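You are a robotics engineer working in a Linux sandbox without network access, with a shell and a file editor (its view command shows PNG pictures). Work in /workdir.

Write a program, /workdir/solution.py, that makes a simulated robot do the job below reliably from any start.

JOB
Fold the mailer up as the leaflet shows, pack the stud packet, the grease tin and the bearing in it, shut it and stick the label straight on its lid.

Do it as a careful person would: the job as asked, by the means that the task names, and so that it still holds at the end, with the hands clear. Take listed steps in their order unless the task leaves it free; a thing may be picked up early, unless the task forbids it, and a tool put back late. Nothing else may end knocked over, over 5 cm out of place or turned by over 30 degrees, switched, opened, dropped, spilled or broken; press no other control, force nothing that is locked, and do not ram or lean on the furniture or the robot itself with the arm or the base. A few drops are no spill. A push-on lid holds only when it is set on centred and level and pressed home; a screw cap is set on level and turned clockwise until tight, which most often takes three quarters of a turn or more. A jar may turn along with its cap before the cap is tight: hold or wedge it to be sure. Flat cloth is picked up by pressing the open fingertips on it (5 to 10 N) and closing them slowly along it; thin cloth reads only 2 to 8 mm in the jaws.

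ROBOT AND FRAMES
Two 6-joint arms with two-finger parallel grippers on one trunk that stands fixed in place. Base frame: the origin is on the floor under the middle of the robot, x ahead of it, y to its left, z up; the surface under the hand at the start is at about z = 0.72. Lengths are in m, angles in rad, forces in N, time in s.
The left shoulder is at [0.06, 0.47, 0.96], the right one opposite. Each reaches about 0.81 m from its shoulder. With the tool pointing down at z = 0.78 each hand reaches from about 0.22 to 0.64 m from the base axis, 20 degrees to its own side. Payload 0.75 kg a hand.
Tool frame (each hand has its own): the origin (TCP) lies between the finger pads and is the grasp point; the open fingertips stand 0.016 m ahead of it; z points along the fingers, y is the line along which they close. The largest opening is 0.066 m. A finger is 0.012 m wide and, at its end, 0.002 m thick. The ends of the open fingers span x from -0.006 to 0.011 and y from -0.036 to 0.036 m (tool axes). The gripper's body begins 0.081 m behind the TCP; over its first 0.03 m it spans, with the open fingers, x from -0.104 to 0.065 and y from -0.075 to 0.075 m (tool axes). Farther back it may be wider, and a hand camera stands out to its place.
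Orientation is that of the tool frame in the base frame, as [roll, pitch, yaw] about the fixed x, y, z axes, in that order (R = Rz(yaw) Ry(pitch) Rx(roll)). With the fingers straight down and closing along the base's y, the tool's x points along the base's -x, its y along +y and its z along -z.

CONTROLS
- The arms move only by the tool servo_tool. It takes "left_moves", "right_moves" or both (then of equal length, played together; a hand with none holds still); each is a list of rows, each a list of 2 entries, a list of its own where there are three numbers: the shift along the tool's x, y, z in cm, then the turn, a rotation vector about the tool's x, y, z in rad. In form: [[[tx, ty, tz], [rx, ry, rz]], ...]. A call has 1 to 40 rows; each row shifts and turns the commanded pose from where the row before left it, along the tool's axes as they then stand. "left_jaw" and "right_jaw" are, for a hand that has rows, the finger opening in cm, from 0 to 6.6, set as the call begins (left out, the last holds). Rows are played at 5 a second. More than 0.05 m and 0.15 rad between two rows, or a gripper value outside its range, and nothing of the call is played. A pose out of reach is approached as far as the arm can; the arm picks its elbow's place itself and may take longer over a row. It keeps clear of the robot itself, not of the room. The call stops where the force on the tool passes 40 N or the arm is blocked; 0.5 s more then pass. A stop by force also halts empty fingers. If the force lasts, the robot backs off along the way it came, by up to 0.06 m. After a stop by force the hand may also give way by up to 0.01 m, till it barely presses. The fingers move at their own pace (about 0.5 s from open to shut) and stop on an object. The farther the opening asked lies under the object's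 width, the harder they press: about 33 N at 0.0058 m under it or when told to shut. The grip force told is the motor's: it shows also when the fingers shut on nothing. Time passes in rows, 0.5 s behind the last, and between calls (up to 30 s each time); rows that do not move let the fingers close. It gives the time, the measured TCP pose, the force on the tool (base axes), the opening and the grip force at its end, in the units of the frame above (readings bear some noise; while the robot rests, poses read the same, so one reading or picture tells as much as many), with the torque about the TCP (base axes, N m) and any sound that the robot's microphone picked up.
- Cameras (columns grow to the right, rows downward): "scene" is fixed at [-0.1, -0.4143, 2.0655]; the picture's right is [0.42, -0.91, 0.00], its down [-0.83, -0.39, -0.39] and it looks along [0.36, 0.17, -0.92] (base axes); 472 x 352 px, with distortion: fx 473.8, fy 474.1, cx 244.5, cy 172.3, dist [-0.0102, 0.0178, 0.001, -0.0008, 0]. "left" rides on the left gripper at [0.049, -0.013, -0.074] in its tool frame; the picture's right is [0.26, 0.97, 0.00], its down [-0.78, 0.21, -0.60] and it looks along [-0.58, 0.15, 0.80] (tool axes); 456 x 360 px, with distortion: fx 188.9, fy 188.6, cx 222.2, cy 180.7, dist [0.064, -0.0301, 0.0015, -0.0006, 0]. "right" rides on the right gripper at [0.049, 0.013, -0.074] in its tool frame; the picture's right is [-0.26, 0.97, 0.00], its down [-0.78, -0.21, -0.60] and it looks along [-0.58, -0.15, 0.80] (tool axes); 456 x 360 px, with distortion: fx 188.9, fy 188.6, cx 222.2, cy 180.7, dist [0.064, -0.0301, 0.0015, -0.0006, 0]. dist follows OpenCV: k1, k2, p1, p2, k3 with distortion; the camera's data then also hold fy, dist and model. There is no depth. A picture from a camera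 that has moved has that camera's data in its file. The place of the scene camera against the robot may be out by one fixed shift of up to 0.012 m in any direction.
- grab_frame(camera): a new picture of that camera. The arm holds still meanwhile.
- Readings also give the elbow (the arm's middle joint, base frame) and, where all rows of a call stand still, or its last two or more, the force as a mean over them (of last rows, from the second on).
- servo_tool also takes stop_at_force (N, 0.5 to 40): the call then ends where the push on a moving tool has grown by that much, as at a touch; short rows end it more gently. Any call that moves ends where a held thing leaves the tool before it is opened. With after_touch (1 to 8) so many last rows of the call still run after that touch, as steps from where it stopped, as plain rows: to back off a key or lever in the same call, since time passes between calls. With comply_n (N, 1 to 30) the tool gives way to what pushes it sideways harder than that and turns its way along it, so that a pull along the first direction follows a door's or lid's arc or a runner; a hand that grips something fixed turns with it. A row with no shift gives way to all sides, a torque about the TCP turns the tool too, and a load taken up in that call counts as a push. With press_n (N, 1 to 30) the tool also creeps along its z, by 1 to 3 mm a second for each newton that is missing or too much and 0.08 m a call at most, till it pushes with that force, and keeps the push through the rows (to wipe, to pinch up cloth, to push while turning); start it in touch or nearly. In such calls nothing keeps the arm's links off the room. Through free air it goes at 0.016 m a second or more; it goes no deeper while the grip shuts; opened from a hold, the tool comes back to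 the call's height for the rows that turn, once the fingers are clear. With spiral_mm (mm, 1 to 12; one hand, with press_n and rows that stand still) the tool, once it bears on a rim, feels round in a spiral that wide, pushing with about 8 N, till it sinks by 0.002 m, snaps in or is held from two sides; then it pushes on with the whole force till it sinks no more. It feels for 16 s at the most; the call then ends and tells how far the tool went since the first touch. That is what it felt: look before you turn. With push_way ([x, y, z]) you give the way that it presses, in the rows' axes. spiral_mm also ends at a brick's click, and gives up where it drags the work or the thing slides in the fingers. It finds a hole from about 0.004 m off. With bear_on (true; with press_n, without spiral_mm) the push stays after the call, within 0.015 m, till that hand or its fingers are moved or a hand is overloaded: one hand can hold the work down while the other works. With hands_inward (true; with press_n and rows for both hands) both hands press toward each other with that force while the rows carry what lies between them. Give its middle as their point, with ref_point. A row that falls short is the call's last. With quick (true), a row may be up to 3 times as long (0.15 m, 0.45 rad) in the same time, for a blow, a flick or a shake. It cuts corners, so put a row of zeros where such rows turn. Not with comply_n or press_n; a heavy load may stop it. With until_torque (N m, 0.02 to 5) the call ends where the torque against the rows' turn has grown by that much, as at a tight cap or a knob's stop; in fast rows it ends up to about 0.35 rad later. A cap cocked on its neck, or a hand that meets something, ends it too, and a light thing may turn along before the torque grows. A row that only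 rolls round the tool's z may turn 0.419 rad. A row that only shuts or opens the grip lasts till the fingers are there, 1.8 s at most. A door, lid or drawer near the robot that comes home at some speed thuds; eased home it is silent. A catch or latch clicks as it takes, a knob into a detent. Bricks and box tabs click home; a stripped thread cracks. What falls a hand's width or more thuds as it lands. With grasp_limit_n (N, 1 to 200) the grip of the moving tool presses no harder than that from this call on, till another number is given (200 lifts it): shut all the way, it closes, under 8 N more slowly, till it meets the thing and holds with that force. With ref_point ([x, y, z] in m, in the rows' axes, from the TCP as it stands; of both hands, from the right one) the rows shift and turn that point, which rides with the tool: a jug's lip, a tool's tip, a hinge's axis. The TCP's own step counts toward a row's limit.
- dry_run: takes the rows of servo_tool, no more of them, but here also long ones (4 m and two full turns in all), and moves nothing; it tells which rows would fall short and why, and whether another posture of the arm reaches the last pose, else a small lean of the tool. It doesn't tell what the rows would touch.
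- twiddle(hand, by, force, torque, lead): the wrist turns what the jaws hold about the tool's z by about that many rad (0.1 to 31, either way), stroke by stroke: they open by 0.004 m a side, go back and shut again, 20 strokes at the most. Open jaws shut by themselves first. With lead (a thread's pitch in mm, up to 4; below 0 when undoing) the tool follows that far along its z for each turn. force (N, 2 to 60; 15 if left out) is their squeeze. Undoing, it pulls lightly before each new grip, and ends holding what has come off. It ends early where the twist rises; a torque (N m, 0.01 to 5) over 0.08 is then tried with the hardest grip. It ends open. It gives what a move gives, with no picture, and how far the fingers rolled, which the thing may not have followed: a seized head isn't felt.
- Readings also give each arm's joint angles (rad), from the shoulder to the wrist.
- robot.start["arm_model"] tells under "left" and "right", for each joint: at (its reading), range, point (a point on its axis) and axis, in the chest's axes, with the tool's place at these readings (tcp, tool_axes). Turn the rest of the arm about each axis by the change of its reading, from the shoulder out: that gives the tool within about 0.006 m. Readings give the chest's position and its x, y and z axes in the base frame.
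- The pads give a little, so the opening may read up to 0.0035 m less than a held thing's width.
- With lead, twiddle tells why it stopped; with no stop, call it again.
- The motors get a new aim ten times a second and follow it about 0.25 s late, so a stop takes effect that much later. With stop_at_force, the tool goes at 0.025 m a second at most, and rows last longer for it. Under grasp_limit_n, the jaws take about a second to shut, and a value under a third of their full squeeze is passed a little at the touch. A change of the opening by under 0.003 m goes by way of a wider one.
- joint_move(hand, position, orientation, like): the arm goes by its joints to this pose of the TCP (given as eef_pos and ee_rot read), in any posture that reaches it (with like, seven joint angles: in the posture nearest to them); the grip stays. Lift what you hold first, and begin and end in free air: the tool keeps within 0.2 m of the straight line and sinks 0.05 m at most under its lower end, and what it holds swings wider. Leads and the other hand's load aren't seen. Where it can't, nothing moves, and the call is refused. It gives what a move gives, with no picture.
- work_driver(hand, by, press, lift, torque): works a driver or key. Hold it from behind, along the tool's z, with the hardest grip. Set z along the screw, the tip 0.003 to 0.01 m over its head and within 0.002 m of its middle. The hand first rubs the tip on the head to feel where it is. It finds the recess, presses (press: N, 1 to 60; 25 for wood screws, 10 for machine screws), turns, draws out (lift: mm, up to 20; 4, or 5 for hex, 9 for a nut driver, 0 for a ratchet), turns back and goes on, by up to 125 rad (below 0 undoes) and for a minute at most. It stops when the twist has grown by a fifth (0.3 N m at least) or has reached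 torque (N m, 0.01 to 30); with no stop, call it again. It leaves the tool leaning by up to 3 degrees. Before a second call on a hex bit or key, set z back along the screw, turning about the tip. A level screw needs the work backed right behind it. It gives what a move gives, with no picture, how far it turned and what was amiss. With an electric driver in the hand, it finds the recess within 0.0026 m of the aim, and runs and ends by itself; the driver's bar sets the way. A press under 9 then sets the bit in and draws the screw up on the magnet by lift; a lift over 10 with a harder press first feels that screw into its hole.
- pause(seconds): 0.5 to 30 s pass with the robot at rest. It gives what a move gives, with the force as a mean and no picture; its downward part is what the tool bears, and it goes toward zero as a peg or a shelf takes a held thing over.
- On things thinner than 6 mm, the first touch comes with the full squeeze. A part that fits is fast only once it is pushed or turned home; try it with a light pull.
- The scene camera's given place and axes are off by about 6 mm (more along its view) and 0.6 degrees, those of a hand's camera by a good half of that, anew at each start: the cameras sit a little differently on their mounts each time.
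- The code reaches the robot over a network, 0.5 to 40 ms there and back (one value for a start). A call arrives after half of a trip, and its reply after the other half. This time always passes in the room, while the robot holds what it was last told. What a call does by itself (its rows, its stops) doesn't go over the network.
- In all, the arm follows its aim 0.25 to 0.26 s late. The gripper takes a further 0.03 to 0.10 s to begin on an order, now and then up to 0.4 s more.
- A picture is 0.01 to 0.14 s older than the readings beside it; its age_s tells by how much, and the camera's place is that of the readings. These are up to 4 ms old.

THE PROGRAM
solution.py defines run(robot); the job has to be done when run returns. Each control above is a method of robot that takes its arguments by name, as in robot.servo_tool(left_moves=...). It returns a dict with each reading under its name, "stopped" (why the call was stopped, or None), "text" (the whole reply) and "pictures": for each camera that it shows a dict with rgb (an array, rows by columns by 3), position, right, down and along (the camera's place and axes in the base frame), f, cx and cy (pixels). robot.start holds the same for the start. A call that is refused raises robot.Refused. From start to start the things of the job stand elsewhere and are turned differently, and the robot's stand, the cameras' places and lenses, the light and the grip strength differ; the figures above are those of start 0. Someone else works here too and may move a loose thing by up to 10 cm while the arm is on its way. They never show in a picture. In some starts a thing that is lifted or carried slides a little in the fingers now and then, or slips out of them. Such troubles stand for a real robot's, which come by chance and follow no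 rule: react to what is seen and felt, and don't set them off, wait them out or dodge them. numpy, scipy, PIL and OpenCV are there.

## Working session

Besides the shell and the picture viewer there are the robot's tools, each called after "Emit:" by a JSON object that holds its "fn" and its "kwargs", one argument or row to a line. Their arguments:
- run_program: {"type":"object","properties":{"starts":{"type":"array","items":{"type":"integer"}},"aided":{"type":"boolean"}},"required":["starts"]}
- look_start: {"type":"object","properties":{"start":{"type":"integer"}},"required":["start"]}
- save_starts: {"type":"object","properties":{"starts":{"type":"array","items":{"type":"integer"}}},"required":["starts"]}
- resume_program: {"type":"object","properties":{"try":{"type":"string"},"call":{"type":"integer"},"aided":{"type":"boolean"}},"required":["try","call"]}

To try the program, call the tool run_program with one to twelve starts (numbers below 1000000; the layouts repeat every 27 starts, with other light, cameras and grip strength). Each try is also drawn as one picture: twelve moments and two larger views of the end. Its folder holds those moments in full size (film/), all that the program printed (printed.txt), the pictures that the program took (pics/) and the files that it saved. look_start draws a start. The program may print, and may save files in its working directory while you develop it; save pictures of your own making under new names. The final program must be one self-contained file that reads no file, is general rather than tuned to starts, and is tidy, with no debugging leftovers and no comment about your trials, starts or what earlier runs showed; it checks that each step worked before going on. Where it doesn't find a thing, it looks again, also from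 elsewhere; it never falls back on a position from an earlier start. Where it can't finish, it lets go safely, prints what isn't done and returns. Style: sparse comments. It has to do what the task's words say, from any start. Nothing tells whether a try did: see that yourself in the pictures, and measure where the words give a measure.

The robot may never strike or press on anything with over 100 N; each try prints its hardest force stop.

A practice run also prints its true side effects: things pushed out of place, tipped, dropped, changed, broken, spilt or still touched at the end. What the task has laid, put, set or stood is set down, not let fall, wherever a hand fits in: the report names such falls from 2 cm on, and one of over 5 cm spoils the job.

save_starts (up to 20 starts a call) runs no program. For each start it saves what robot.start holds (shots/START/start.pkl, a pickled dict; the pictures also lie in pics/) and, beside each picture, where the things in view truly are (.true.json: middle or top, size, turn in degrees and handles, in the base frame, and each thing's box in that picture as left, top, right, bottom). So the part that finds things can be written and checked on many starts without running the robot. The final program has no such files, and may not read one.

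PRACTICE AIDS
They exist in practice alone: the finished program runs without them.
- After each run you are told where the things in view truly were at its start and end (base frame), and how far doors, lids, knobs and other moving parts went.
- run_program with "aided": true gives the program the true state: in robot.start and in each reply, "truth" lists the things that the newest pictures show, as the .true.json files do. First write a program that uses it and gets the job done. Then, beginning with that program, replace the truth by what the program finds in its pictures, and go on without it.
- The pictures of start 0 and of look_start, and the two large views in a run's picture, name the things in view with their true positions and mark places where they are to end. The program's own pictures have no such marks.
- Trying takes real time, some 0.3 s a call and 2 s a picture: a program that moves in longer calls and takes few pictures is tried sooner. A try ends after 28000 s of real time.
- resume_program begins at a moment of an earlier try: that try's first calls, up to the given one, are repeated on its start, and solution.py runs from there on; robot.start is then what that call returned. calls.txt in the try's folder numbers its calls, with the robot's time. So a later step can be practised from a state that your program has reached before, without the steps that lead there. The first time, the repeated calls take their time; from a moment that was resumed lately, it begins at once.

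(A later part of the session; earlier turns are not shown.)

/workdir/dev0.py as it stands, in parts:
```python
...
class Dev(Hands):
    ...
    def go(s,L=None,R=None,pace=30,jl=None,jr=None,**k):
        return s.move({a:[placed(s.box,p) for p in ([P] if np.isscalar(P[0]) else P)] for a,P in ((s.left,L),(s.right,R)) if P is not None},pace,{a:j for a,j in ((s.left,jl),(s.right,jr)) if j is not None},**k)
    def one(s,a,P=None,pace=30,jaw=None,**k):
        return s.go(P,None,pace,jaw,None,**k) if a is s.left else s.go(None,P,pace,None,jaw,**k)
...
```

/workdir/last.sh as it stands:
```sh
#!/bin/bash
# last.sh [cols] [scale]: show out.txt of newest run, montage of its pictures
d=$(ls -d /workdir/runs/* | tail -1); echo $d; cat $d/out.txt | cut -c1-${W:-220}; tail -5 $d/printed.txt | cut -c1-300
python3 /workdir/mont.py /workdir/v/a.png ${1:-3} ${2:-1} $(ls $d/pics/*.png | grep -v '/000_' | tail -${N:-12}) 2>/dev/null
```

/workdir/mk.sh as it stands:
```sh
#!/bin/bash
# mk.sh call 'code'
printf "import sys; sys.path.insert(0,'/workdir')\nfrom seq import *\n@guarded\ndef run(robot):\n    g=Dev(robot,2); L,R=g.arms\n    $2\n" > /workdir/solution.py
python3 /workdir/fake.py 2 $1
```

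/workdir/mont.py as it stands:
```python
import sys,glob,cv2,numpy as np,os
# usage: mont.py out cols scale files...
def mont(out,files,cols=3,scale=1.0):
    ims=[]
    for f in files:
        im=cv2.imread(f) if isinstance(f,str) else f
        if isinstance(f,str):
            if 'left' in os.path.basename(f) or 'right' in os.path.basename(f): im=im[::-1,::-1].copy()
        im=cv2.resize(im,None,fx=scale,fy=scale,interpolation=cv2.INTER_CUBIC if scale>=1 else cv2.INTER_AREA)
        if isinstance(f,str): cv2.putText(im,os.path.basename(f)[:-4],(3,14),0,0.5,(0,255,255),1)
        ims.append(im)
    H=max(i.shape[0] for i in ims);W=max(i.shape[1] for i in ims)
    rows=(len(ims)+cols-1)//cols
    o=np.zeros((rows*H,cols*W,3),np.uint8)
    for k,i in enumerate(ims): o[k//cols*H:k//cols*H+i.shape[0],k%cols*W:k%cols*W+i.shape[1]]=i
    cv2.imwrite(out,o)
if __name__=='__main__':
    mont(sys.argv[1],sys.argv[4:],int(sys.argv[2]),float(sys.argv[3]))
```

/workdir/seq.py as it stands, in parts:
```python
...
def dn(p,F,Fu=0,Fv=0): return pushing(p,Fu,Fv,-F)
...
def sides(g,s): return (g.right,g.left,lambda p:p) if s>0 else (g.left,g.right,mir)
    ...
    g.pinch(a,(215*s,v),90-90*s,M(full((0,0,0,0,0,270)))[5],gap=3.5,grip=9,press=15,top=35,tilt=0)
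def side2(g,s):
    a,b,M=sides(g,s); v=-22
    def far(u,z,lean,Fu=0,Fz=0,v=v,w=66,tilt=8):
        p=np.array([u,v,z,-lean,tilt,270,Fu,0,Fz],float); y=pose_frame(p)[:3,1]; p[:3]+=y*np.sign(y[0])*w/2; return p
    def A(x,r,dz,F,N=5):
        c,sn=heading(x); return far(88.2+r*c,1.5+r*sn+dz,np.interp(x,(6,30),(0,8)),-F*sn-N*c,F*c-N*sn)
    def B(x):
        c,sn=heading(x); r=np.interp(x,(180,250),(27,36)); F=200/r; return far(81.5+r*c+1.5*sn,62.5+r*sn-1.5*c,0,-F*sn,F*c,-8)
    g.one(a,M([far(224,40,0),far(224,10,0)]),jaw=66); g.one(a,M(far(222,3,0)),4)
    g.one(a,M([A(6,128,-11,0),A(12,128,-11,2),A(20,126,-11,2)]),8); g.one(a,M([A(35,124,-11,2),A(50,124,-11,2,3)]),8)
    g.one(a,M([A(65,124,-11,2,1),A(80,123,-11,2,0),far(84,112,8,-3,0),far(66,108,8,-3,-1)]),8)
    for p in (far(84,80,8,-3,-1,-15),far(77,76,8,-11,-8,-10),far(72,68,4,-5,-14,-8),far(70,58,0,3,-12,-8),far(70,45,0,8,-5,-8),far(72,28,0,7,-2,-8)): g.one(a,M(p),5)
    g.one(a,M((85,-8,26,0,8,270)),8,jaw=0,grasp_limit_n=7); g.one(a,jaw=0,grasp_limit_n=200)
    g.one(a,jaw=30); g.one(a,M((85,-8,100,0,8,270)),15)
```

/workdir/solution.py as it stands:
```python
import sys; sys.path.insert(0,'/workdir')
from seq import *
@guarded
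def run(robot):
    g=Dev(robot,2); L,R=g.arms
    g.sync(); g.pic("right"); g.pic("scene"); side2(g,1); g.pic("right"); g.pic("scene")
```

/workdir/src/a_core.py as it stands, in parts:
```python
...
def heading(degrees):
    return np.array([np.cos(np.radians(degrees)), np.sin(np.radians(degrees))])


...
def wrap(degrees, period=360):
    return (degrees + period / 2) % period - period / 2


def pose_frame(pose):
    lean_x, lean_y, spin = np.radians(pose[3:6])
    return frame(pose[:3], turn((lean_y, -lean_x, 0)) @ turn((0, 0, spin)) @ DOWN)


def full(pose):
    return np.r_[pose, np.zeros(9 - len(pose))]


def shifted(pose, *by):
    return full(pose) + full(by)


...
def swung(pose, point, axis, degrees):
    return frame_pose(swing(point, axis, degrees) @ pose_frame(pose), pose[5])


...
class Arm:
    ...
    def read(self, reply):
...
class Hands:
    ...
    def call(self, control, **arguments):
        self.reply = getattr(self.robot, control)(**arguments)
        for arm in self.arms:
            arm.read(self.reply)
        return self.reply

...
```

Emit:
{"fn": "resume_program", "kwargs": {
  "try": "033_start2",
  "call": 98,
  "aided": true
}}

```text
start 2: the program ran to its end; ended at 261 s after 19 calls; force stops 0; side effects: kit box is still touched; picture: runs/037_start2/film.png
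truly, at the start (base frame, m): mailer middle [0.304, -0.015, 0.721], turned -96.0 degrees; stud packet middle [0.252, 0.296, 0.728], turned -146.0 degrees; mailer inside top [0.308, -0.015, 0.723], turned -96.0 degrees; grease tin middle [0.475, 0.259, 0.728], turned -122.0 degrees; bearing middle [0.42, 0.137, 0.728], turned 145.0 degrees; label middle [0.411, -0.496, 0.795], turned -84.0 degrees; mailer right back ear middle [0.373, -0.131, 0.721], turned to 0.0 degrees (shut 90.0, open 0.0); mailer right lid wing middle [0.455, -0.131, 0.721], turned to 0.0 degrees (shut 90.0, open 0.0); mailer right wall top middle [0.288, -0.167, 0.721], turned to -0.0 degrees (shut 90.0, open 0.0); mailer right inner wall middle [0.284, -0.2, 0.721], turned to -0.0 degrees (shut 90.0, open 0.0); mailer right outer wall middle [0.291, -0.133, 0.721], turned to -0.0 degrees (shut 90.0, open 0.0); mailer back wall middle [0.386, -0.024, 0.721], turned to -0.0 degrees (shut 90.0, open 0.0); mailer left inner wall middle [0.324, 0.17, 0.721], turned to -0.0 degrees (shut 90.0, open 0.0); mailer lid middle [0.466, -0.032, 0.721], turned to -0.0 degrees (shut 90.0, open 0.0); mailer left wall top middle [0.321, 0.137, 0.721], turned to -0.0 degrees (shut 90.0, open 0.0); mailer right front ear middle [0.213, -0.113, 0.721], turned to -0.0 degrees (shut 90.0, open 0.0)
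truly, at the end (base frame, m): mailer middle [0.336, 0.053, 0.721], turned -92.0 degrees; stud packet middle [0.252, 0.296, 0.728], turned -146.0 degrees; mailer inside top [0.34, 0.053, 0.723], turned -92.0 degrees; grease tin middle [0.525, 0.334, 0.728], turned -32.0 degrees; bearing middle [0.57, 0.287, 0.728], turned -125.0 degrees; label middle [0.411, -0.496, 0.795], turned -84.0 degrees; mailer right inner wall middle [0.333, -0.051, 0.791], turned to 64.3 degrees (shut 90.0, open 0.0); mailer left outer wall middle [0.339, 0.172, 0.722], turned to 0.2 degrees (shut 90.0, open 0.0); mailer right wall top middle [0.332, -0.076, 0.771], turned to 33.3 degrees (shut 90.0, open 0.0); mailer left back ear middle [0.403, 0.158, 0.747], turned to -1.1 degrees (shut 90.0, open 0.0); mailer back wall middle [0.401, 0.051, 0.749], turned to 63.4 degrees (shut 90.0, open 0.0); mailer left front ear middle [0.279, 0.162, 0.749], turned to -0.6 degrees (shut 90.0, open 0.0); mailer right front ear middle [0.296, -0.036, 0.755], turned to 77.8 degrees (shut 90.0, open 0.0); mailer front wall middle [0.276, 0.054, 0.751], turned to 75.1 degrees (shut 90.0, open 0.0); mailer right outer wall middle [0.333, -0.056, 0.745], turned to 49.5 degrees (shut 90.0, open 0.0); mailer right back ear middle [0.378, -0.034, 0.758], turned to 89.1 degrees (shut 90.0, open 0.0)
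truly, parts that move: mailer right back ear turns from 90 (shut) to 0 (open) degrees: 0 at the start, 0 to 103 on the way, 89.1 at the end; mailer right lid wing turns from 90 (shut) to 0 (open) degrees: 0 at the start, 0 to 0 on the way, 0 at the end; mailer right wall top turns from 90 (shut) to 0 (open) degrees: -0 at the start, -0.1 to 66.5 on the way, 33.3 at the end; mailer right inner wall turns from 90 (shut) to 0 (open) degrees: -0 at the start, -0 to 122.4 on the way, 64.3 at the end; mailer right outer wall turns from 90 (shut) to 0 (open) degrees: -0 at the start, -0 to 96 on the way, 49.5 at the end; mailer back wall turns from 90 (shut) to 0 (open) degrees: -0 at the start, -0 to 63.4 on the way, 63.4 at the end; mailer left inner wall turns from 90 (shut) to 0 (open) degrees: -0 at the start, -0 to -0 on the way, -0 at the end; mailer lid turns from 90 (shut) to 0 (open) degrees: -0 at the start, -0 to 0.5 on the way, 0.4 at the end
```

```bash
cd /workdir && N=2 ./last.sh 2 1
```

```text
/workdir/runs/037_start2
resumed at 98 (0.0 -0.1 -0.2 0.2 0.1 -0.1 0.0)
  pic 99 right bw=63 fw=78 rbe=92 rfe=78 riw=12
  pic 100 scene 
#101 R(257 -22 10) e(3 2 1) F(0 0 0) llw=-3  
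#102 R(255 -22 3) e(3 1 -1) F(3 -1 2)   
#103 R(239 -22 31) e(-3 2 1) F(-1 2 -3) riw=28 row=4 rwt=9  
#104 R(201 -22 81) e(1 2 0) F(2 0 -3) riw=31 row=28 rwt=12  
#105 R(99 -22 103) e(0 1 2) F(7 -2 2) rfe=89 riw=26 row=88 rwt=9  
#106 R(117 -15 75) e(-3 1 3) F(0 0 3) rfe=92 riw=21 row=91 rwt=6  
#107 R(110 -10 71) e(-4 -4 0) F(7 -3 4) fw=76 rbe=103 rfe=118 riw=26 row=96 rwt=13  
#108 R(105 -8 66) e(-2 -6 -5) F(3 -2 7) rbe=94 rfe=98 riw=33 row=91 rwt=66  
#109 R(103 -8 58) e(0 -4 -2) F(3 -5 12) riw=63  
#110 R(103 -8 45) e(0 -2 1) F(-5 -1 9) rbe=91 rfe=92 riw=88 rwt=62  
#111 R(105 -8 28) e(-3 1 3) F(-7 0 7) rbe=89 rfe=89 riw=104 rwt=57  
#112 R(85 -8 26) e(-1 2 3) F(4 -2 3) o52 riw=95 row=88 rwt=53  
#113 R(85 -8 26) e(-1 0 3) F(5 -2 6) o9 riw=122 row=90 rwt=54  
#114 R(85 -8 26) e(-4 0 5) F(-1 0 0) o30 riw=114 rwt=41  
#115 R(85 -8 100) e(0 -2 -2) F(-1 -1 -2) o30 rfe=78 riw=64 row=50 rwt=33  
  pic 116 right 
  pic 117 scene 
```

```bash
cd /workdir; ./mk.sh 113 'g.pic("right"); g.pic("scene"); g.call("pause",seconds=3); print(g.reply["right_grip_force"]); P=full((85,-8,26,0,8,270)); g.go(R=[dn(P,12),dn(P,22)]); g.go(R=P); g.go(jr=14); Q=full((85,-5,6,0,8,270)); g.go(R=Q,pace=5); g.go(jr=0); g.call("pause",seconds=2); g.go(R=[dn(Q,12),dn(Q,22)]); g.go(R=Q); g.go(jr=30); g.go(R=up(Q,90)); g.pic("right")'
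```

```text
EXC KeyError('right_grip_force') [('run', 66), ('run', 6)]
dry ok
```

Emit:
{"fn": "resume_program", "kwargs": {
  "try": "037_start2",
  "call": 113,
  "aided": true
}}

```text
start 2: the program ran to its end; ended at 276 s after 14 calls; force stops 0; side effects: kit box is still touched; picture: runs/038_start2/film.png
truly, at the start (base frame, m): mailer middle [0.304, -0.015, 0.721], turned -96.0 degrees; stud packet middle [0.252, 0.296, 0.728], turned -146.0 degrees; mailer inside top [0.308, -0.015, 0.723], turned -96.0 degrees; grease tin middle [0.475, 0.259, 0.728], turned -122.0 degrees; bearing middle [0.42, 0.137, 0.728], turned 145.0 degrees; label middle [0.411, -0.496, 0.795], turned -84.0 degrees; mailer right back ear middle [0.373, -0.131, 0.721], turned to 0.0 degrees (shut 90.0, open 0.0); mailer right lid wing middle [0.455, -0.131, 0.721], turned to 0.0 degrees (shut 90.0, open 0.0); mailer right wall top middle [0.288, -0.167, 0.721], turned to -0.0 degrees (shut 90.0, open 0.0); mailer right inner wall middle [0.284, -0.2, 0.721], turned to -0.0 degrees (shut 90.0, open 0.0); mailer right outer wall middle [0.291, -0.133, 0.721], turned to -0.0 degrees (shut 90.0, open 0.0); mailer back wall middle [0.386, -0.024, 0.721], turned to -0.0 degrees (shut 90.0, open 0.0); mailer left inner wall middle [0.324, 0.17, 0.721], turned to -0.0 degrees (shut 90.0, open 0.0); mailer lid middle [0.466, -0.032, 0.721], turned to -0.0 degrees (shut 90.0, open 0.0); mailer left wall top middle [0.321, 0.137, 0.721], turned to -0.0 degrees (shut 90.0, open 0.0); mailer right front ear middle [0.213, -0.113, 0.721], turned to -0.0 degrees (shut 90.0, open 0.0)
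truly, at the end (base frame, m): mailer middle [0.336, 0.053, 0.721], turned -91.0 degrees; stud packet middle [0.252, 0.296, 0.728], turned -146.0 degrees; mailer inside top [0.34, 0.053, 0.723], turned -91.0 degrees; grease tin middle [0.525, 0.334, 0.728], turned -32.0 degrees; bearing middle [0.57, 0.287, 0.728], turned -125.0 degrees; label middle [0.411, -0.496, 0.795], turned -84.0 degrees; mailer right inner wall middle [0.334, -0.049, 0.787], turned to 73.4 degrees (shut 90.0, open 0.0); mailer left outer wall middle [0.339, 0.172, 0.722], turned to 0.2 degrees (shut 90.0, open 0.0); mailer right wall top middle [0.333, -0.075, 0.771], turned to 32.8 degrees (shut 90.0, open 0.0); mailer left back ear middle [0.403, 0.159, 0.747], turned to -1.1 degrees (shut 90.0, open 0.0); mailer back wall middle [0.401, 0.051, 0.749], turned to 64.3 degrees (shut 90.0, open 0.0); mailer left front ear middle [0.281, 0.162, 0.75], turned to -0.6 degrees (shut 90.0, open 0.0); mailer right front ear middle [0.298, -0.036, 0.755], turned to 77.9 degrees (shut 90.0, open 0.0); mailer front wall middle [0.278, 0.054, 0.751], turned to 77.5 degrees (shut 90.0, open 0.0); mailer right outer wall middle [0.334, -0.055, 0.745], turned to 49.6 degrees (shut 90.0, open 0.0); mailer right back ear middle [0.378, -0.034, 0.757], turned to 87.6 degrees (shut 90.0, open 0.0)
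truly, parts that move: mailer right back ear turns from 90 (shut) to 0 (open) degrees: 0 at the start, 0 to 103 on the way, 87.6 at the end; mailer right lid wing turns from 90 (shut) to 0 (open) degrees: 0 at the start, 0 to 0 on the way, 0 at the end; mailer right wall top turns from 90 (shut) to 0 (open) degrees: -0 at the start, -0.1 to 66.5 on the way, 32.8 at the end; mailer right inner wall turns from 90 (shut) to 0 (open) degrees: -0 at the start, -0 to 123.2 on the way, 73.4 at the end; mailer right outer wall turns from 90 (shut) to 0 (open) degrees: -0 at the start, -0 to 96 on the way, 49.6 at the end; mailer back wall turns from 90 (shut) to 0 (open) degrees: -0 at the start, -0 to 64.3 on the way, 64.3 at the end; mailer left inner wall turns from 90 (shut) to 0 (open) degrees: -0 at the start, -0 to -0 on the way, -0 at the end; mailer lid turns from 90 (shut) to 0 (open) degrees: -0 at the start, -0 to 0.5 on the way, 0.4 at the end
```

```bash
cd /workdir && N=2 ./last.sh 2 1
```

```text
/workdir/runs/038_start2
resumed at 113 (0.0 0.0 0.0 -0.1 0.1 0.1 0.0)
  pic 114 right bw=63 fw=75 rbe=90 rfe=90 riw=122 row=90 rwt=54
  pic 115 scene 
#116   
33.1
#117 R(85 -8 26) e(-1 1 3) F(3 -2 26) o9   
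#118 R(85 -8 26) e(0 1 3) F(5 -3 7) o8   
#119 R(85 -8 26) e(-3 0 5) F(-3 1 1) o16 rwt=44  
#120 R(85 -5 6) e(-3 2 13) F(8 -6 16) o16 fw=76 rwt=48  
#121 R(85 -5 6) e(-1 2 11) F(12 -7 17) o10 rwt=54  
#122   
#123 R(85 -5 6) e(-1 2 11) F(7 -5 36) o8 rwt=56  
#124 R(85 -5 6) e(0 2 11) F(13 -8 16) o8   
#125 R(85 -5 6) e(-3 2 12) F(-1 0 0) o31 riw=118 rwt=45  
#126 R(85 -5 96) e(1 0 0) F(0 0 -2) o30 rbe=88 rfe=78 riw=73 row=50 rwt=33  
  pic 127 right 
```

```bash
cd /workdir && python3 - <<'E'
s=open('seq.py').read()
a=s.index('def side2')
s=s[:a]+'''def side2(g,s):
    a,b,M=sides(g,s); v=-15
    def far(u,z,lean,Fu=0,Fz=0,w=66):
        p=np.array([u,v,z,-lean,np.interp(u,(120,200),(13,0)),270,Fu,0,Fz],float); y=pose_frame(p)[:3,1]; p[:3]+=y*np.sign(y[0])*w/2; return p
    def A(x,r,dz,F,N=5):
        c,sn=heading(x); return far(88.2+r*c,1.5+r*sn+dz,np.interp(x,(6,30),(0,8)),-F*sn-N*c,F*c-N*sn)
    g.quiet=True; g.one(a,M([far(224,40,0),far(224,10,0)]),jaw=66); g.one(a,M(far(222,3,0)),4); g.quiet=False
    g.one(a,M([A(6,128,-11,0),A(12,128,-11,2),A(20,126,-11,2),A(35,124,-11,2),A(50,124,-11,2,3),A(65,124,-11,2,1),A(80,123,-11,2,0),far(84,112,8,-3,0),far(66,108,8,-3,-1)]),8)
    for p in ([far(84,80,8,-3,-1),far(77,76,8,-9,-8),far(72,68,4,-5,-14)],far(70,58,0,3,-12),far(70,45,0,8,-5),far(72,28,0,7,-2)): g.one(a,M(p),5)
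    g.one(a,M((85,v,26,0,13,270)),8,jaw=0,grasp_limit_n=12); g.one(a,jaw=0,grasp_limit_n=200)
    g.one(a,jaw=30); g.one(a,M((85,v-10,100,0,13,270)),15)
def onears(g):
    O=(55,0,0); g.go([(-150,0,100,55,0,90),(-150,0,100,*O),(-70,3,75,*O)],jl=66); g.go([(-70,3,60,*O),(-70,3,60,*O,0,0,-14)],pace=5)
    for w,z in ((52,56),(38,52),(26,48)): g.go((-70,0,z,*O,0,0,-18),jl=w)
'''
open('seq.py','w').write(s)
E
./mk.sh 98 'g.sync(); g.pic("right"); g.pic("scene"); g.go([up(HB,5),(-70,-10,90,40,0,0),(-180,-20,90,50,0,0),(-180,-40,70,50,0,90)],[(150,-15,110,-10,5,270),(45,-15,110,-10,5,270)]); hold(g,R,(45,-15,4,-10,5,270),20); ear(g,-1,-1,78); ear(g,-1,1,63); g.go(R=[(45,-15,10,-10,5,270),(45,-15,110,-10,5,270),(200,-15,110,0,0,270)]); g.pic("scene"); g.pic("right"); g.sync(); onears(g); side2(g,1); g.pic("right"); g.pic("scene")'
```

```text
dry ok
```

Emit:
{"fn": "resume_program", "kwargs": {
  "try": "033_start2",
  "call": 98,
  "aided": true
}}

```text
start 2: the program ran to its end; ended at 306 s after 36 calls; force stops 0; side effects: kit box left front ear is still touched; kit box left back ear is still touched; picture: runs/039_start2/film.png
truly, at the start (base frame, m): mailer middle [0.304, -0.015, 0.721], turned -96.0 degrees; stud packet middle [0.252, 0.296, 0.728], turned -146.0 degrees; mailer inside top [0.308, -0.015, 0.723], turned -96.0 degrees; grease tin middle [0.475, 0.259, 0.728], turned -122.0 degrees; bearing middle [0.42, 0.137, 0.728], turned 145.0 degrees; label middle [0.411, -0.496, 0.795], turned -84.0 degrees; mailer right back ear middle [0.373, -0.131, 0.721], turned to 0.0 degrees (shut 90.0, open 0.0); mailer right lid wing middle [0.455, -0.131, 0.721], turned to 0.0 degrees (shut 90.0, open 0.0); mailer right wall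 top middle [0.288, -0.167, 0.721], turned to -0.0 degrees (shut 90.0, open 0.0); mailer right inner wall middle [0.284, -0.2, 0.721], turned to -0.0 degrees (shut 90.0, open 0.0); mailer right outer wall middle [0.291, -0.133, 0.721], turned to -0.0 degrees (shut 90.0, open 0.0); mailer back wall middle [0.386, -0.024, 0.721], turned to -0.0 degrees (shut 90.0, open 0.0); mailer left inner wall middle [0.324, 0.17, 0.721], turned to -0.0 degrees (shut 90.0, open 0.0); mailer lid middle [0.466, -0.032, 0.721], turned to -0.0 degrees (shut 90.0, open 0.0); mailer left wall top middle [0.321, 0.137, 0.721], turned to -0.0 degrees (shut 90.0, open 0.0); mailer right front ear middle [0.213, -0.113, 0.721], turned to -0.0 degrees (shut 90.0, open 0.0)
truly, at the end (base frame, m): mailer middle [0.335, 0.052, 0.722], turned -91.0 degrees; stud packet middle [0.254, 0.257, 0.728], turned -159.0 degrees; mailer inside top [0.339, 0.052, 0.723], turned -91.0 degrees; grease tin middle [0.525, 0.334, 0.728], turned -32.0 degrees; bearing middle [0.57, 0.287, 0.728], turned -125.0 degrees; label middle [0.411, -0.496, 0.795], turned -84.0 degrees; mailer left back ear middle [0.368, 0.134, 0.752], turned to 96.6 degrees (shut 90.0, open 0.0); mailer left front ear middle [0.307, 0.137, 0.752], turned to 91.4 degrees (shut 90.0, open 0.0); mailer right inner wall middle [0.332, -0.051, 0.794], turned to 35.8 degrees (shut 90.0, open 0.0); mailer left outer wall middle [0.338, 0.171, 0.722], turned to 0.8 degrees (shut 90.0, open 0.0); mailer left lid wing middle [0.397, 0.15, 0.832], turned to -2.4 degrees (shut 90.0, open 0.0); mailer right wall top middle [0.332, -0.075, 0.772], turned to 53.8 degrees (shut 90.0, open 0.0); mailer right lid wing middle [0.39, -0.049, 0.833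], turned to 3.4 degrees (shut 90.0, open 0.0); mailer left wall top middle [0.339, 0.205, 0.722], turned to -0.1 degrees (shut 90.0, open 0.0); mailer right outer wall middle [0.332, -0.056, 0.745], turned to 49.7 degrees (shut 90.0, open 0.0); mailer front wall middle [0.282, 0.054, 0.752], turned to 87.4 degrees (shut 90.0, open 0.0)
truly, parts that move: mailer right back ear turns from 90 (shut) to 0 (open) degrees: 0 at the start, 0 to 100.3 on the way, 89.3 at the end; mailer right lid wing turns from 90 (shut) to 0 (open) degrees: 0 at the start, 0 to 3.5 on the way, 3.4 at the end; mailer right wall top turns from 90 (shut) to 0 (open) degrees: -0 at the start, -0.1 to 98.4 on the way, 53.8 at the end; mailer right inner wall turns from 90 (shut) to 0 (open) degrees: -0 at the start, -0 to 69.8 on the way, 35.8 at the end; mailer right outer wall turns from 90 (shut) to 0 (open) degrees: -0 at the start, -0 to 89.1 on the way, 49.7 at the end; mailer back wall turns from 90 (shut) to 0 (open) degrees: -0 at the start, -0 to 86.1 on the way, 86.1 at the end; mailer left inner wall turns from 90 (shut) to 0 (open) degrees: -0 at the start, -0 to -0 on the way, -0 at the end; mailer lid turns from 90 (shut) to 0 (open) degrees: -0 at the start, -0.5 to 0.4 on the way, -0.3 at the end
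```

```bash
cd /workdir && N=2 ./last.sh 2 1
```

```text
/workdir/runs/039_start2
resumed at 98 (0.0 -0.1 -0.2 0.2 0.1 -0.1 0.0)
  pic 99 right bw=63 fw=78 rbe=92 rfe=78 riw=12
  pic 100 scene 
#101 L(-180 -40 70) e(0 -1 -3) F(0 1 0) R(45 -15 110) e(0 0 0) F(4 -2 1) rlw=4  
#103 R(45 -15 4) e(0 -2 -2) F(5 -3 20)   
#105 L(-91 -21 31) e(2 0 -2) F(-2 -2 2) fw=83 lfe=86  
#106 L(-53 -39 27) e(1 -3 -4) F(-3 -1 2) bw=58 fw=72 lfe=161  
#107   
#108 L(-154 -43 36) e(0 -2 -2) F(2 2 -3) bw=60 lfe=90  
#110 L(-91 29 37) e(1 -2 -3) F(-1 3 -4) bw=75 lbe=85 llw=-3  
#111 L(-53 45 29) e(0 2 -3) F(-3 -2 3) bw=62 lbe=165  
#112   
#113 L(-154 50 37) e(1 0 -3) F(1 -1 -3) lbe=93  
#114 R(200 -15 110) e(-1 2 -1) F(-3 3 -1)   
  pic 115 scene 
  pic 116 right 
#117 L(-70 3 75) e(2 0 -2) F(-1 -2 2)   
#118 L(-70 3 60) e(4 -3 0) F(-1 -4 18) bw=64 lbe=98  
#119 L(-70 0 56) e(4 -2 2) F(2 2 22) o50 bw=73 lbe=96  
#120 L(-70 0 52) e(3 -1 4) F(-2 -3 25) o37 bw=79 fw=80 lbe=94  
#121 L(-70 0 48) e(3 -1 4) F(-2 -3 25) o24 bw=86 fw=87  
#124 R(99 -14 103) e(0 0 2) F(6 -1 2) lbe=97 lfe=92 rfe=89 riw=26 row=88 rwt=9  
#125 R(105 -15 66) e(2 0 -7) F(4 1 4) riw=30 row=86 rwt=81  
#126 R(103 -15 58) e(1 1 0) F(3 -3 13) rbe=100 riw=36 row=89 rwt=83  
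#127 R(103 -15 45) e(4 1 -2) F(-6 0 7) rbe=89 riw=62 rwt=98  
#128 R(105 -15 28) e(-2 3 3) F(-5 -2 8)   
#129 R(85 -15 26) e(-4 2 4) F(1 -1 1) o40 riw=57 rwt=94  
#130 R(85 -15 26) e(-4 2 3) F(4 -1 3) o18 riw=70  
#131 R(85 -15 26) e(-4 2 4) F(0 0 0) o30 riw=63 rwt=91  
#132 R(85 -25 100) e(1 2 -2) F(0 0 -3) o30 rfe=84 riw=36 row=50 rwt=54  
  pic 133 right 
  pic 134 scene 
```

```bash
cd /workdir; ./mk.sh 130 'g.pic("right"); g.pic("left"); g.pic("scene"); P=full((82,-15,28,0,13,270)); g.call("pause",seconds=2)
    for i in range(3): g.go(R=P,jr=26); g.go(jr=0)
    g.go(R=shifted(P,0,0,0,-10)); g.go(R=shifted(P,0,0,0,5)); g.go(R=P,jr=16); g.go(jr=0); g.pic("left"); g.go(jr=30); g.go(R=up(P,80)); g.pic("right")'
```

```text
dry ok
```

Emit:
{"fn": "resume_program", "kwargs": {
  "try": "039_start2",
  "call": 130,
  "aided": true
}}

```text
start 2: the program ran to its end; ended at 319 s after 18 calls; force stops 0; side effects: kit box left front ear is still touched; kit box left dust is still touched; kit box left back ear is still touched; picture: runs/040_start2/film.png
truly, at the start (base frame, m): mailer middle [0.304, -0.015, 0.721], turned -96.0 degrees; stud packet middle [0.252, 0.296, 0.728], turned -146.0 degrees; mailer inside top [0.308, -0.015, 0.723], turned -96.0 degrees; grease tin middle [0.475, 0.259, 0.728], turned -122.0 degrees; bearing middle [0.42, 0.137, 0.728], turned 145.0 degrees; label middle [0.411, -0.496, 0.795], turned -84.0 degrees; mailer right back ear middle [0.373, -0.131, 0.721], turned to 0.0 degrees (shut 90.0, open 0.0); mailer right lid wing middle [0.455, -0.131, 0.721], turned to 0.0 degrees (shut 90.0, open 0.0); mailer right wall top middle [0.288, -0.167, 0.721], turned to -0.0 degrees (shut 90.0, open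 0.0); mailer right inner wall middle [0.284, -0.2, 0.721], turned to -0.0 degrees (shut 90.0, open 0.0); mailer right outer wall middle [0.291, -0.133, 0.721], turned to -0.0 degrees (shut 90.0, open 0.0); mailer back wall middle [0.386, -0.024, 0.721], turned to -0.0 degrees (shut 90.0, open 0.0); mailer left inner wall middle [0.324, 0.17, 0.721], turned to -0.0 degrees (shut 90.0, open 0.0); mailer lid middle [0.466, -0.032, 0.721], turned to -0.0 degrees (shut 90.0, open 0.0); mailer left wall top middle [0.321, 0.137, 0.721], turned to -0.0 degrees (shut 90.0, open 0.0); mailer right front ear middle [0.213, -0.113, 0.721], turned to -0.0 degrees (shut 90.0, open 0.0)
truly, at the end (base frame, m): mailer middle [0.336, 0.054, 0.721], turned -92.0 degrees; stud packet middle [0.254, 0.257, 0.728], turned -159.0 degrees; mailer inside top [0.34, 0.053, 0.723], turned -92.0 degrees; grease tin middle [0.525, 0.334, 0.728], turned -32.0 degrees; bearing middle [0.57, 0.287, 0.728], turned -125.0 degrees; label middle [0.411, -0.496, 0.795], turned -84.0 degrees; mailer left back ear middle [0.369, 0.134, 0.752], turned to 97.7 degrees (shut 90.0, open 0.0); mailer left front ear middle [0.308, 0.138, 0.751], turned to 92.9 degrees (shut 90.0, open 0.0); mailer right wall top middle [0.333, -0.032, 0.783], turned to 86.2 degrees (shut 90.0, open 0.0); mailer left outer wall middle [0.339, 0.172, 0.722], turned to 0.9 degrees (shut 90.0, open 0.0); mailer right lid wing middle [0.389, -0.047, 0.832], turned to 3.4 degrees (shut 90.0, open 0.0); mailer left lid wing middle [0.397, 0.151, 0.832], turned to -2.1 degrees (shut 90.0, open 0.0); mailer right inner wall middle [0.333, -0.028, 0.753], turned to 93.1 degrees (shut 90.0, open 0.0); mailer right outer wall middle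 [0.333, -0.035, 0.752], turned to 89.5 degrees (shut 90.0, open 0.0); mailer left wall top middle [0.34, 0.206, 0.722], turned to -0.1 degrees (shut 90.0, open 0.0); mailer back wall middle [0.389, 0.052, 0.752], turned to 86.8 degrees (shut 90.0, open 0.0)
truly, parts that move: mailer right back ear turns from 90 (shut) to 0 (open) degrees: 0 at the start, 0 to 100.3 on the way, 89.4 at the end; mailer right lid wing turns from 90 (shut) to 0 (open) degrees: 0 at the start, 0 to 3.5 on the way, 3.4 at the end; mailer right wall top turns from 90 (shut) to 0 (open) degrees: -0 at the start, -0.1 to 98.4 on the way, 86.2 at the end; mailer right inner wall turns from 90 (shut) to 0 (open) degrees: -0 at the start, -0 to 111.2 on the way, 93.1 at the end; mailer right outer wall turns from 90 (shut) to 0 (open) degrees: -0 at the start, -0 to 90.4 on the way, 89.5 at the end; mailer back wall turns from 90 (shut) to 0 (open) degrees: -0 at the start, -0 to 86.8 on the way, 86.8 at the end; mailer left inner wall turns from 90 (shut) to 0 (open) degrees: -0 at the start, -0 to -0 on the way, -0 at the end; mailer lid turns from 90 (shut) to 0 (open) degrees: -0 at the start, -0.5 to 0.4 on the way, -0.3 at the end
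```

```bash
cd /workdir && N=5 ./last.sh 3 1
```

```text
/workdir/runs/040_start2
resumed at 130 (0.2 0.1 0.0 0.0 0.2 0.0 0.0)
  pic 131 right fw=87 lbe=96 lfe=91 llw=-2 rbe=89 riw=70 row=89 rwt=93
  pic 132 left 
  pic 133 scene bw=86
#134   
#135 R(82 -15 28) e(-2 2 3) F(4 -2 2) o26 riw=65 rwt=90  
#136 R(82 -15 28) e(-2 2 3) F(6 -3 4) o18 riw=72  
#137 R(82 -15 28) e(-4 2 3) F(1 0 1) o26 riw=65 rwt=88  
#138 R(82 -15 28) e(-3 2 3) F(5 -2 3) o18 lfe=93 riw=73 rwt=90  
#139 R(82 -15 28) e(-3 2 3) F(2 -1 0) o26 riw=69 rwt=88  
#140 R(82 -15 28) e(-3 2 3) F(2 -1 0) o17 riw=79 rwt=85  
#141 R(82 -15 28) e(1 2 4) F(-5 2 1) o10 riw=111 rwt=68  
#142 R(82 -15 28) e(2 2 3) F(10 -4 6) o9 riw=94 rwt=86  {'heard': 'click'}
#143 R(82 -15 28) e(2 1 -1) F(-6 2 -2) o16   
#144 R(82 -15 28) e(2 1 -1) F(-5 2 0) o8   
  pic 145 left 
#146 R(82 -15 28) e(2 1 -1) F(-4 2 -2) o30   
#147 R(82 -15 108) e(2 1 -1) F(-1 0 -3) o30 rlw=3  
  pic 148 right 
```

View /workdir/v/a.png

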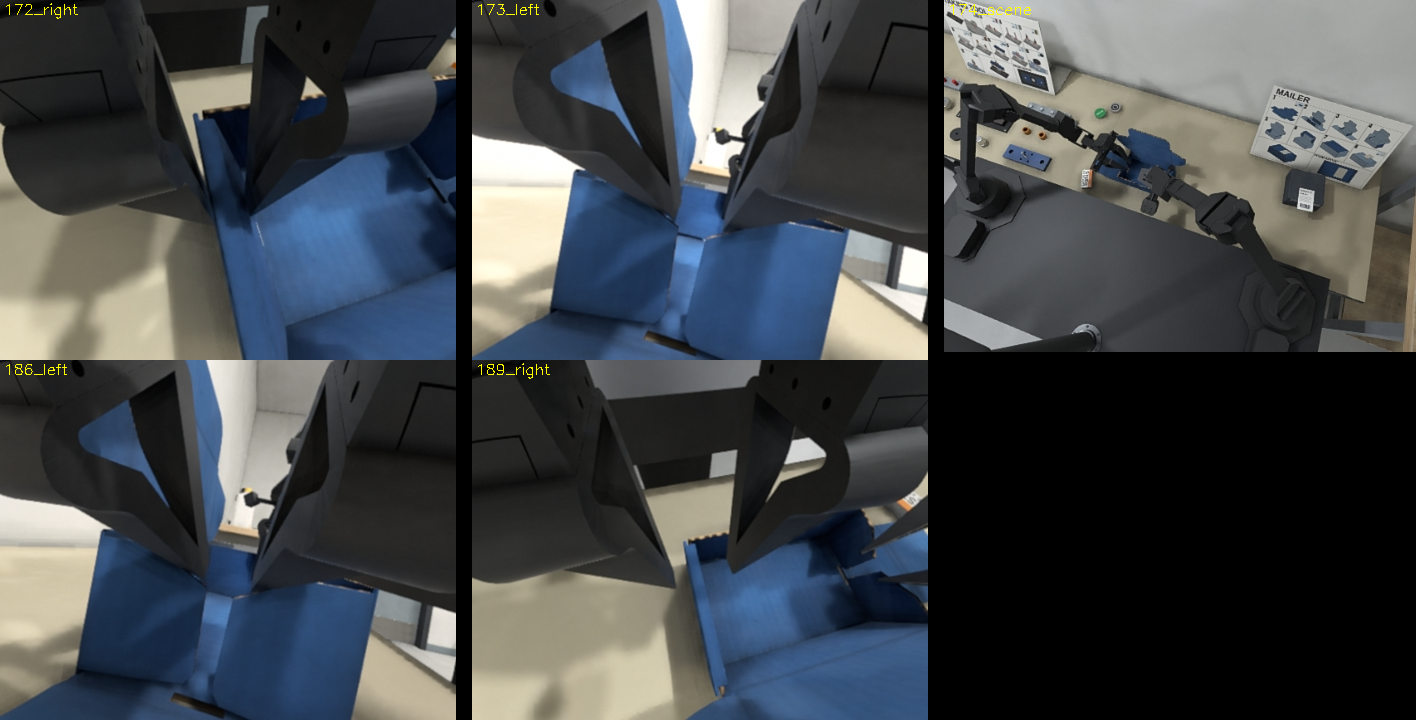

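```bash
cd /workdir; python3 - <<'E'
s=open('seq.py').read()
s=s.replace("""    g.one(a,M((85,v,26,0,13,270)),8,jaw=0,grasp_limit_n=12); g.one(a,jaw=0,grasp_limit_n=200)
    g.one(a,jaw=30); g.one(a,M((85,v-10,100,0,13,270)),15)
""","""    g.one(a,M((88,v,28,0,13,270)),8,jaw=32); g.one(a,M((82,v,28,0,13,270)),8,jaw=0)
    g.one(a,M((82,v,28,-10,13,270))); g.one(a,M((85,v,28,5,13,270,0,0,-5)))
""")
open('seq.py','w').write(s)
E
./mk.sh 144 'g.pic("right"); g.go(R=(84,-15,28,0,13,270,0,0,-10)); g.go([(-70,0,54,55,0,0),(-80,-10,85,55,0,0),(-170,-20,90,40,0,0),(-185,-20,70,0,0,0),(-185,-20,70,0,0,-90)]); g.pic("left"); g.pic("scene"); g.sync(); side(g,-1); side2(g,-1); g.go(jl=30,jr=30); g.go((-85,-25,110,0,13,-90),(85,-25,110,0,13,270)); g.pic("left"); g.pic("right"); g.pic("scene")'
```

```text
  touch (2.9 0.2) -2.1
    -2.1 (0.1 0.4)
dry ok
```

Emit:
{"fn": "resume_program", "kwargs": {
  "try": "040_start2",
  "call": 144,
  "aided": true
}}

```text
start 2: the program ran to its end; ended at 360 s after 29 calls; force stops 0; side effects: none; picture: runs/041_start2/film.png
truly, at the start (base frame, m): mailer middle [0.304, -0.015, 0.721], turned -96.0 degrees; stud packet middle [0.252, 0.296, 0.728], turned -146.0 degrees; mailer inside top [0.308, -0.015, 0.723], turned -96.0 degrees; grease tin middle [0.475, 0.259, 0.728], turned -122.0 degrees; bearing middle [0.42, 0.137, 0.728], turned 145.0 degrees; label middle [0.411, -0.496, 0.795], turned -84.0 degrees; mailer right back ear middle [0.373, -0.131, 0.721], turned to 0.0 degrees (shut 90.0, open 0.0); mailer right lid wing middle [0.455, -0.131, 0.721], turned to 0.0 degrees (shut 90.0, open 0.0); mailer right wall top middle [0.288, -0.167, 0.721], turned to -0.0 degrees (shut 90.0, open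 0.0); mailer right inner wall middle [0.284, -0.2, 0.721], turned to -0.0 degrees (shut 90.0, open 0.0); mailer right outer wall middle [0.291, -0.133, 0.721], turned to -0.0 degrees (shut 90.0, open 0.0); mailer back wall middle [0.386, -0.024, 0.721], turned to -0.0 degrees (shut 90.0, open 0.0); mailer left inner wall middle [0.324, 0.17, 0.721], turned to -0.0 degrees (shut 90.0, open 0.0); mailer lid middle [0.466, -0.032, 0.721], turned to -0.0 degrees (shut 90.0, open 0.0); mailer left wall top middle [0.321, 0.137, 0.721], turned to -0.0 degrees (shut 90.0, open 0.0); mailer right front ear middle [0.213, -0.113, 0.721], turned to -0.0 degrees (shut 90.0, open 0.0)
truly, at the end (base frame, m): mailer middle [0.334, 0.051, 0.721], turned -91.0 degrees; stud packet middle [0.252, 0.257, 0.728], turned -160.0 degrees; mailer inside top [0.338, 0.051, 0.723], turned -91.0 degrees; grease tin middle [0.525, 0.334, 0.728], turned -32.0 degrees; bearing middle [0.57, 0.287, 0.728], turned -125.0 degrees; label middle [0.411, -0.496, 0.795], turned -84.0 degrees; mailer right wall top middle [0.332, -0.034, 0.783], turned to 87.3 degrees (shut 90.0, open 0.0); mailer left wall top middle [0.336, 0.136, 0.783], turned to 86.0 degrees (shut 90.0, open 0.0); mailer right lid wing middle [0.389, -0.05, 0.832], turned to 3.3 degrees (shut 90.0, open 0.0); mailer left lid wing middle [0.396, 0.149, 0.832], turned to -2.0 degrees (shut 90.0, open 0.0); mailer left front ear middle [0.305, 0.137, 0.752], turned to 89.4 degrees (shut 90.0, open 0.0); mailer right front ear middle [0.301, -0.033, 0.752], turned to 89.4 degrees (shut 90.0, open 0.0); mailer left inner wall middle [0.336, 0.132, 0.753], turned to 93.3 degrees (shut 90.0, open 0.0); mailer right inner wall middle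 [0.332, -0.03, 0.753], turned to 92.0 degrees (shut 90.0, open 0.0); mailer left outer wall middle [0.336, 0.139, 0.752], turned to 89.5 degrees (shut 90.0, open 0.0); mailer right outer wall middle [0.332, -0.038, 0.752], turned to 89.5 degrees (shut 90.0, open 0.0)
truly, parts that move: mailer right back ear turns from 90 (shut) to 0 (open) degrees: 0 at the start, 0 to 0 on the way, 0 at the end; mailer right lid wing turns from 90 (shut) to 0 (open) degrees: 0 at the start, 0 to 3.4 on the way, 3.3 at the end; mailer right wall top turns from 90 (shut) to 0 (open) degrees: -0 at the start, -0 to 93 on the way, 87.3 at the end; mailer right inner wall turns from 90 (shut) to 0 (open) degrees: -0 at the start, -0 to 111.2 on the way, 92 at the end; mailer right outer wall turns from 90 (shut) to 0 (open) degrees: -0 at the start, -0 to 90.4 on the way, 89.5 at the end; mailer back wall turns from 90 (shut) to 0 (open) degrees: -0 at the start, -0 to 86.8 on the way, 86.3 at the end; mailer left inner wall turns from 90 (shut) to 0 (open) degrees: -0 at the start, -0 to 110.4 on the way, 93.3 at the end; mailer lid turns from 90 (shut) to 0 (open) degrees: -0 at the start, -0.3 to -0 on the way, -0.3 at the end
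```

```bash
cd /workdir && N=3 ./last.sh 3 1
```

```text
/workdir/runs/041_start2
resumed at 144 (0.2 0.0 -0.1 0.0 0.0 0.1 0.0)
  pic 145 right bw=87 fw=88 lbe=98 lfe=93 llw=-2 riw=94 row=90 rwt=87
#146 R(84 -15 28) e(0 1 -1) F(-7 3 3) o8   
#147 L(-185 -20 70) e(1 -1 -1) F(1 1 -2) o26 lfe=87 rlw=3  
  pic 148 left rfe=89
  pic 149 scene 
  touch (1.5 -1.2) -2.1
    -2.1 (0.0 0.3)
#154 L(-185 -22 2) e(1.7 -0.4 -1.4 -0.2 -0.3) F(-3 -3 20) o58   
#155 L(-180 -22 20) e(0 0 -1) F(-4 -2 18) o56 lbe=93 lfe=96 liw=36  
#157 L(-186 -22 63) e(1 0 -1) F(2 2 -2) M(2 0 0) liw=12  
#160 L(-99 -14 103) e(3 -1 0) F(-4 -1 0) M(4 -1 0) lfe=90 liw=26 low=88 lwt=8  
#161 L(-105 -15 66) e(4 -2 -4) F(-2 2 5) M(4 -1 0) liw=30 low=90 lwt=66  
#162 L(-103 -15 58) e(0 -2 -4) F(-1 -1 9) M(4 -1 0) lbe=90 liw=37 low=89 lwt=98  
#163 L(-103 -15 45) e(-1 -2 -3) F(5 1 7) M(3 -1 0) liw=63  
#164 L(-105 -15 28) e(5 0 2) F(6 1 8) M(3 -1 0)  
#165 L(-88 -15 28) e(4 0 0) F(-2 -3 3) o32 M(-1 -3 -1) liw=60  
#166 L(-82 -15 28) e(3 1 1) F(-5 -2 5) o18 M(2 -2 -1) liw=71 lwt=92  
#167 L(-82 -15 28) e(1 1 1) F(5 3 3) o10 M(3 -1 -1) liw=110 lwt=69  
#168 L(-85 -15 28) e(2 1 0) F(-5 -1 8) o9 M(2 -1 0) liw=94 low=90 lwt=86  {'heard': 'click'}
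#169 L(-85 -15 28) e(-1 -1 -5) F(-3 -1 1) o30 R(84 -15 28) e(3 -1 -2) F(-1 0 1) o30 M(2 -1 0) riw=92  
#170 L(-85 -25 110) e(1 -2 -2) F(3 1 -2) o30 R(85 -25 110) e(0 2 0) F(0 1 -3) o30 M(2 -1 0)  
  pic 171 left M(2 -1 0)
  pic 172 right M(2 -1 0)
  pic 173 scene M(2 -1 0)
```

```bash
cd /workdir; cat >> seq.py <<'E'
FW=(-45,-53,32,45,0,0)
def gripfront(g,s):
    a,b,M=sides(g,s); g.quiet=True
    g.one(b,M([shifted(FW,-50,0,70),FW]),15,jaw=30); g.one(b,jaw=0); g.quiet=False; g.one(b,M(dn(FW,12)))
def offfront(g,s):
    a,b,M=sides(g,s); g.quiet=True; g.one(b,M(FW)); g.one(b,jaw=30); g.quiet=False; g.one(b,M(shifted(FW,-70,0,70)))
def tuck(g,bw=86.5):
    c,sn=heading(bw); h=np.array([0,51.5+161.2*c,1.5+161.2*sn]); p=full((40,h[1]+36*c,h[2]+36,-85,0,0)); P=[p]
    for t in range(10,161,10):
        q=swung(p,h,U,t); q[5]=P[-1][5]+wrap(q[5]-P[-1][5]); P.append(q)
    g.go(R=[shifted(p,100),p],pace=15,jr=40); g.go(jr=0)
    for i in (1,5,9,13): g.go(R=P[i:i+4])
    g.call('pause',seconds=10); g.go(R=P[15:8:-1]); g.go(jr=24); g.go(R=shifted(P[9],100),pace=15)
def wing(g,s,bw=86.5):
    a,b,M=sides(g,s); v=51.5+118*np.cos(np.radians(bw))
    def P(x,r=38,off=4,F=0):
        c,sn=heading(x); d=U*c-V*sn; n=-V*c-U*sn
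        return np.r_[np.array([77,v+33,118])+d*r-n*off+n*F*1.5*max(c,0),-70,0,0,n*F]
    g.one(a,M([P(0,80,18),P(0,38,18)]),20,jaw=66)
    g.one(a,M([P(0)]+[P(x,F=4.5) for x in (15,30,45,60)]),8); g.one(a,M([P(x,F=4.5,off=2) for x in (75,90,105,120,135)]),8)
    g.one(a,M((50,v-3,118,-70,0,0)),jaw=0,grasp_limit_n=15); g.call('pause',seconds=3); g.one(a,jaw=66,grasp_limit_n=200); g.one(a,M((140,v-3,118,-70,0,0)),15)
E
Q=1 ./mk.sh 170 'g.pic("right"); g.pic("scene"); g.sync(); g.go([(-150,-40,130,20,0,-90),(-150,-53,130,45,0,0)],[(220,0,150,-20,0,270),(220,0,150,-20,0,90),(180,63,198,-85,0,90),(180,63,198,-85,0,0)]); gripfront(g,1); tuck(g); g.go(R=[(170,110,150,-70,0,0)]); wing(g,1); g.pic("scene")' | awk 'NR%2==1 || !/^[0-9]/'
```

```text
173 left (285 204 130 -1 -45 -91 0 0 0) (27 5 140 74 42 -123)
174 left (285 204 130 -1 -45 -91 0 0 0) (27 5 140 74 42 -123)
175 left (283 99 32 -1 -45 -91 0 0 0) (44 31 127 107 34 -145)
177 left (283 99 32 -1 -45 -91 0 0 -12) (44 31 127 107 34 -145)
179 right (398 12 198 1 85 -91 0 0 0) (38 37 102 119 61 33)
181 right (361 13 171 9 89 -16 0 0 0) (43 39 111 136 66 -61)
183 right (381 12 129 4 95 67 0 0 0) (40 51 102 132 75 -142)
186 right (360 13 165 9 90 -6 0 0 0) (43 41 111 137 68 -72)
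188 right (442 -119 150 1 70 -91 0 0 0) (21 34 107 95 60 40)
190 right (392 -45 118 1 70 -91 -2 4 0) (34 37 109 109 54 32)
192 right (390 2 118 1 70 -91 0 0 0) (39 40 103 112 50 35)
195 right (388 -88 118 1 70 -91 0 0 0) (28 35 116 107 58 28)
dry ok
```

Emit:
{"fn": "resume_program", "kwargs": {
  "try": "041_start2",
  "call": 170,
  "aided": true
}}

```text
start 2: the program ran to its end; ended at 423 s after 26 calls; force stops 0; side effects: kit box front is still touched; kit box left roll is still touched; picture: runs/042_start2/film.png
truly, at the start (base frame, m): mailer middle [0.304, -0.015, 0.721], turned -96.0 degrees; stud packet middle [0.252, 0.296, 0.728], turned -146.0 degrees; mailer inside top [0.308, -0.015, 0.723], turned -96.0 degrees; grease tin middle [0.475, 0.259, 0.728], turned -122.0 degrees; bearing middle [0.42, 0.137, 0.728], turned 145.0 degrees; label middle [0.411, -0.496, 0.795], turned -84.0 degrees; mailer right back ear middle [0.373, -0.131, 0.721], turned to 0.0 degrees (shut 90.0, open 0.0); mailer right lid wing middle [0.455, -0.131, 0.721], turned to 0.0 degrees (shut 90.0, open 0.0); mailer right wall top middle [0.288, -0.167, 0.721], turned to -0.0 degrees (shut 90.0, open 0.0); mailer right inner wall middle [0.284, -0.2, 0.721], turned to -0.0 degrees (shut 90.0, open 0.0); mailer right outer wall middle [0.291, -0.133, 0.721], turned to -0.0 degrees (shut 90.0, open 0.0); mailer back wall middle [0.386, -0.024, 0.721], turned to -0.0 degrees (shut 90.0, open 0.0); mailer left inner wall middle [0.324, 0.17, 0.721], turned to -0.0 degrees (shut 90.0, open 0.0); mailer lid middle [0.466, -0.032, 0.721], turned to -0.0 degrees (shut 90.0, open 0.0); mailer left wall top middle [0.321, 0.137, 0.721], turned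 to -0.0 degrees (shut 90.0, open 0.0); mailer right front ear middle [0.213, -0.113, 0.721], turned to -0.0 degrees (shut 90.0, open 0.0)
truly, at the end (base frame, m): mailer middle [0.339, 0.056, 0.723], turned -86.0 degrees; stud packet middle [0.252, 0.257, 0.728], turned -160.0 degrees; mailer inside top [0.343, 0.057, 0.724], turned -86.0 degrees; grease tin middle [0.525, 0.334, 0.728], turned -32.0 degrees; bearing middle [0.57, 0.287, 0.728], turned -125.0 degrees; mailer front wall middle [0.288, 0.053, 0.752], turned to 91.3 degrees (shut 90.0, open 0.0); mailer left front ear middle [0.305, 0.14, 0.75], turned to 89.4 degrees (shut 90.0, open 0.0); mailer left inner wall middle [0.333, 0.138, 0.753], turned to 83.7 degrees (shut 90.0, open 0.0); mailer left wall top middle [0.333, 0.142, 0.783], turned to 95.6 degrees (shut 90.0, open 0.0); mailer left outer wall middle [0.333, 0.145, 0.753], turned to 89.4 degrees (shut 90.0, open 0.0); mailer right lid wing middle [0.404, -0.038, 0.835], turned to -5.7 degrees (shut 90.0, open 0.0); mailer left back ear middle [0.364, 0.144, 0.753], turned to 89.4 degrees (shut 90.0, open 0.0); mailer right wall top middle [0.344, -0.028, 0.785], turned to 87.1 degrees (shut 90.0, open 0.0); mailer back wall middle [0.392, 0.06, 0.754], turned to 86.4 degrees (shut 90.0, open 0.0); mailer right back ear middle [0.375, -0.026, 0.755], turned to 89.4 degrees (shut 90.0, open 0.0); mailer right outer wall middle [0.345, -0.032, 0.754], turned to 89.5 degrees (shut 90.0, open 0.0)
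truly, parts that move: mailer right back ear turns from 90 (shut) to 0 (open) degrees: 0 at the start, 0 to 89.5 on the way, 89.4 at the end; mailer right lid wing turns from 90 (shut) to 0 (open) degrees: 0 at the start, -19.1 to 3.4 on the way, -5.7 at the end; mailer right wall top turns from 90 (shut) to 0 (open) degrees: -0 at the start, -0 to 87.9 on the way, 87.1 at the end; mailer right inner wall turns from 90 (shut) to 0 (open) degrees: -0 at the start, -0 to 93.7 on the way, 92.2 at the end; mailer right outer wall turns from 90 (shut) to 0 (open) degrees: -0 at the start, -0 to 90 on the way, 89.5 at the end; mailer back wall turns from 90 (shut) to 0 (open) degrees: -0 at the start, -0 to 86.4 on the way, 86.4 at the end; mailer left inner wall turns from 90 (shut) to 0 (open) degrees: -0 at the start, -0 to 110.4 on the way, 83.7 at the end; mailer lid turns from 90 (shut) to 0 (open) degrees: -0 at the start, -0.6 to 6.7 on the way, 1.3 at the end
```

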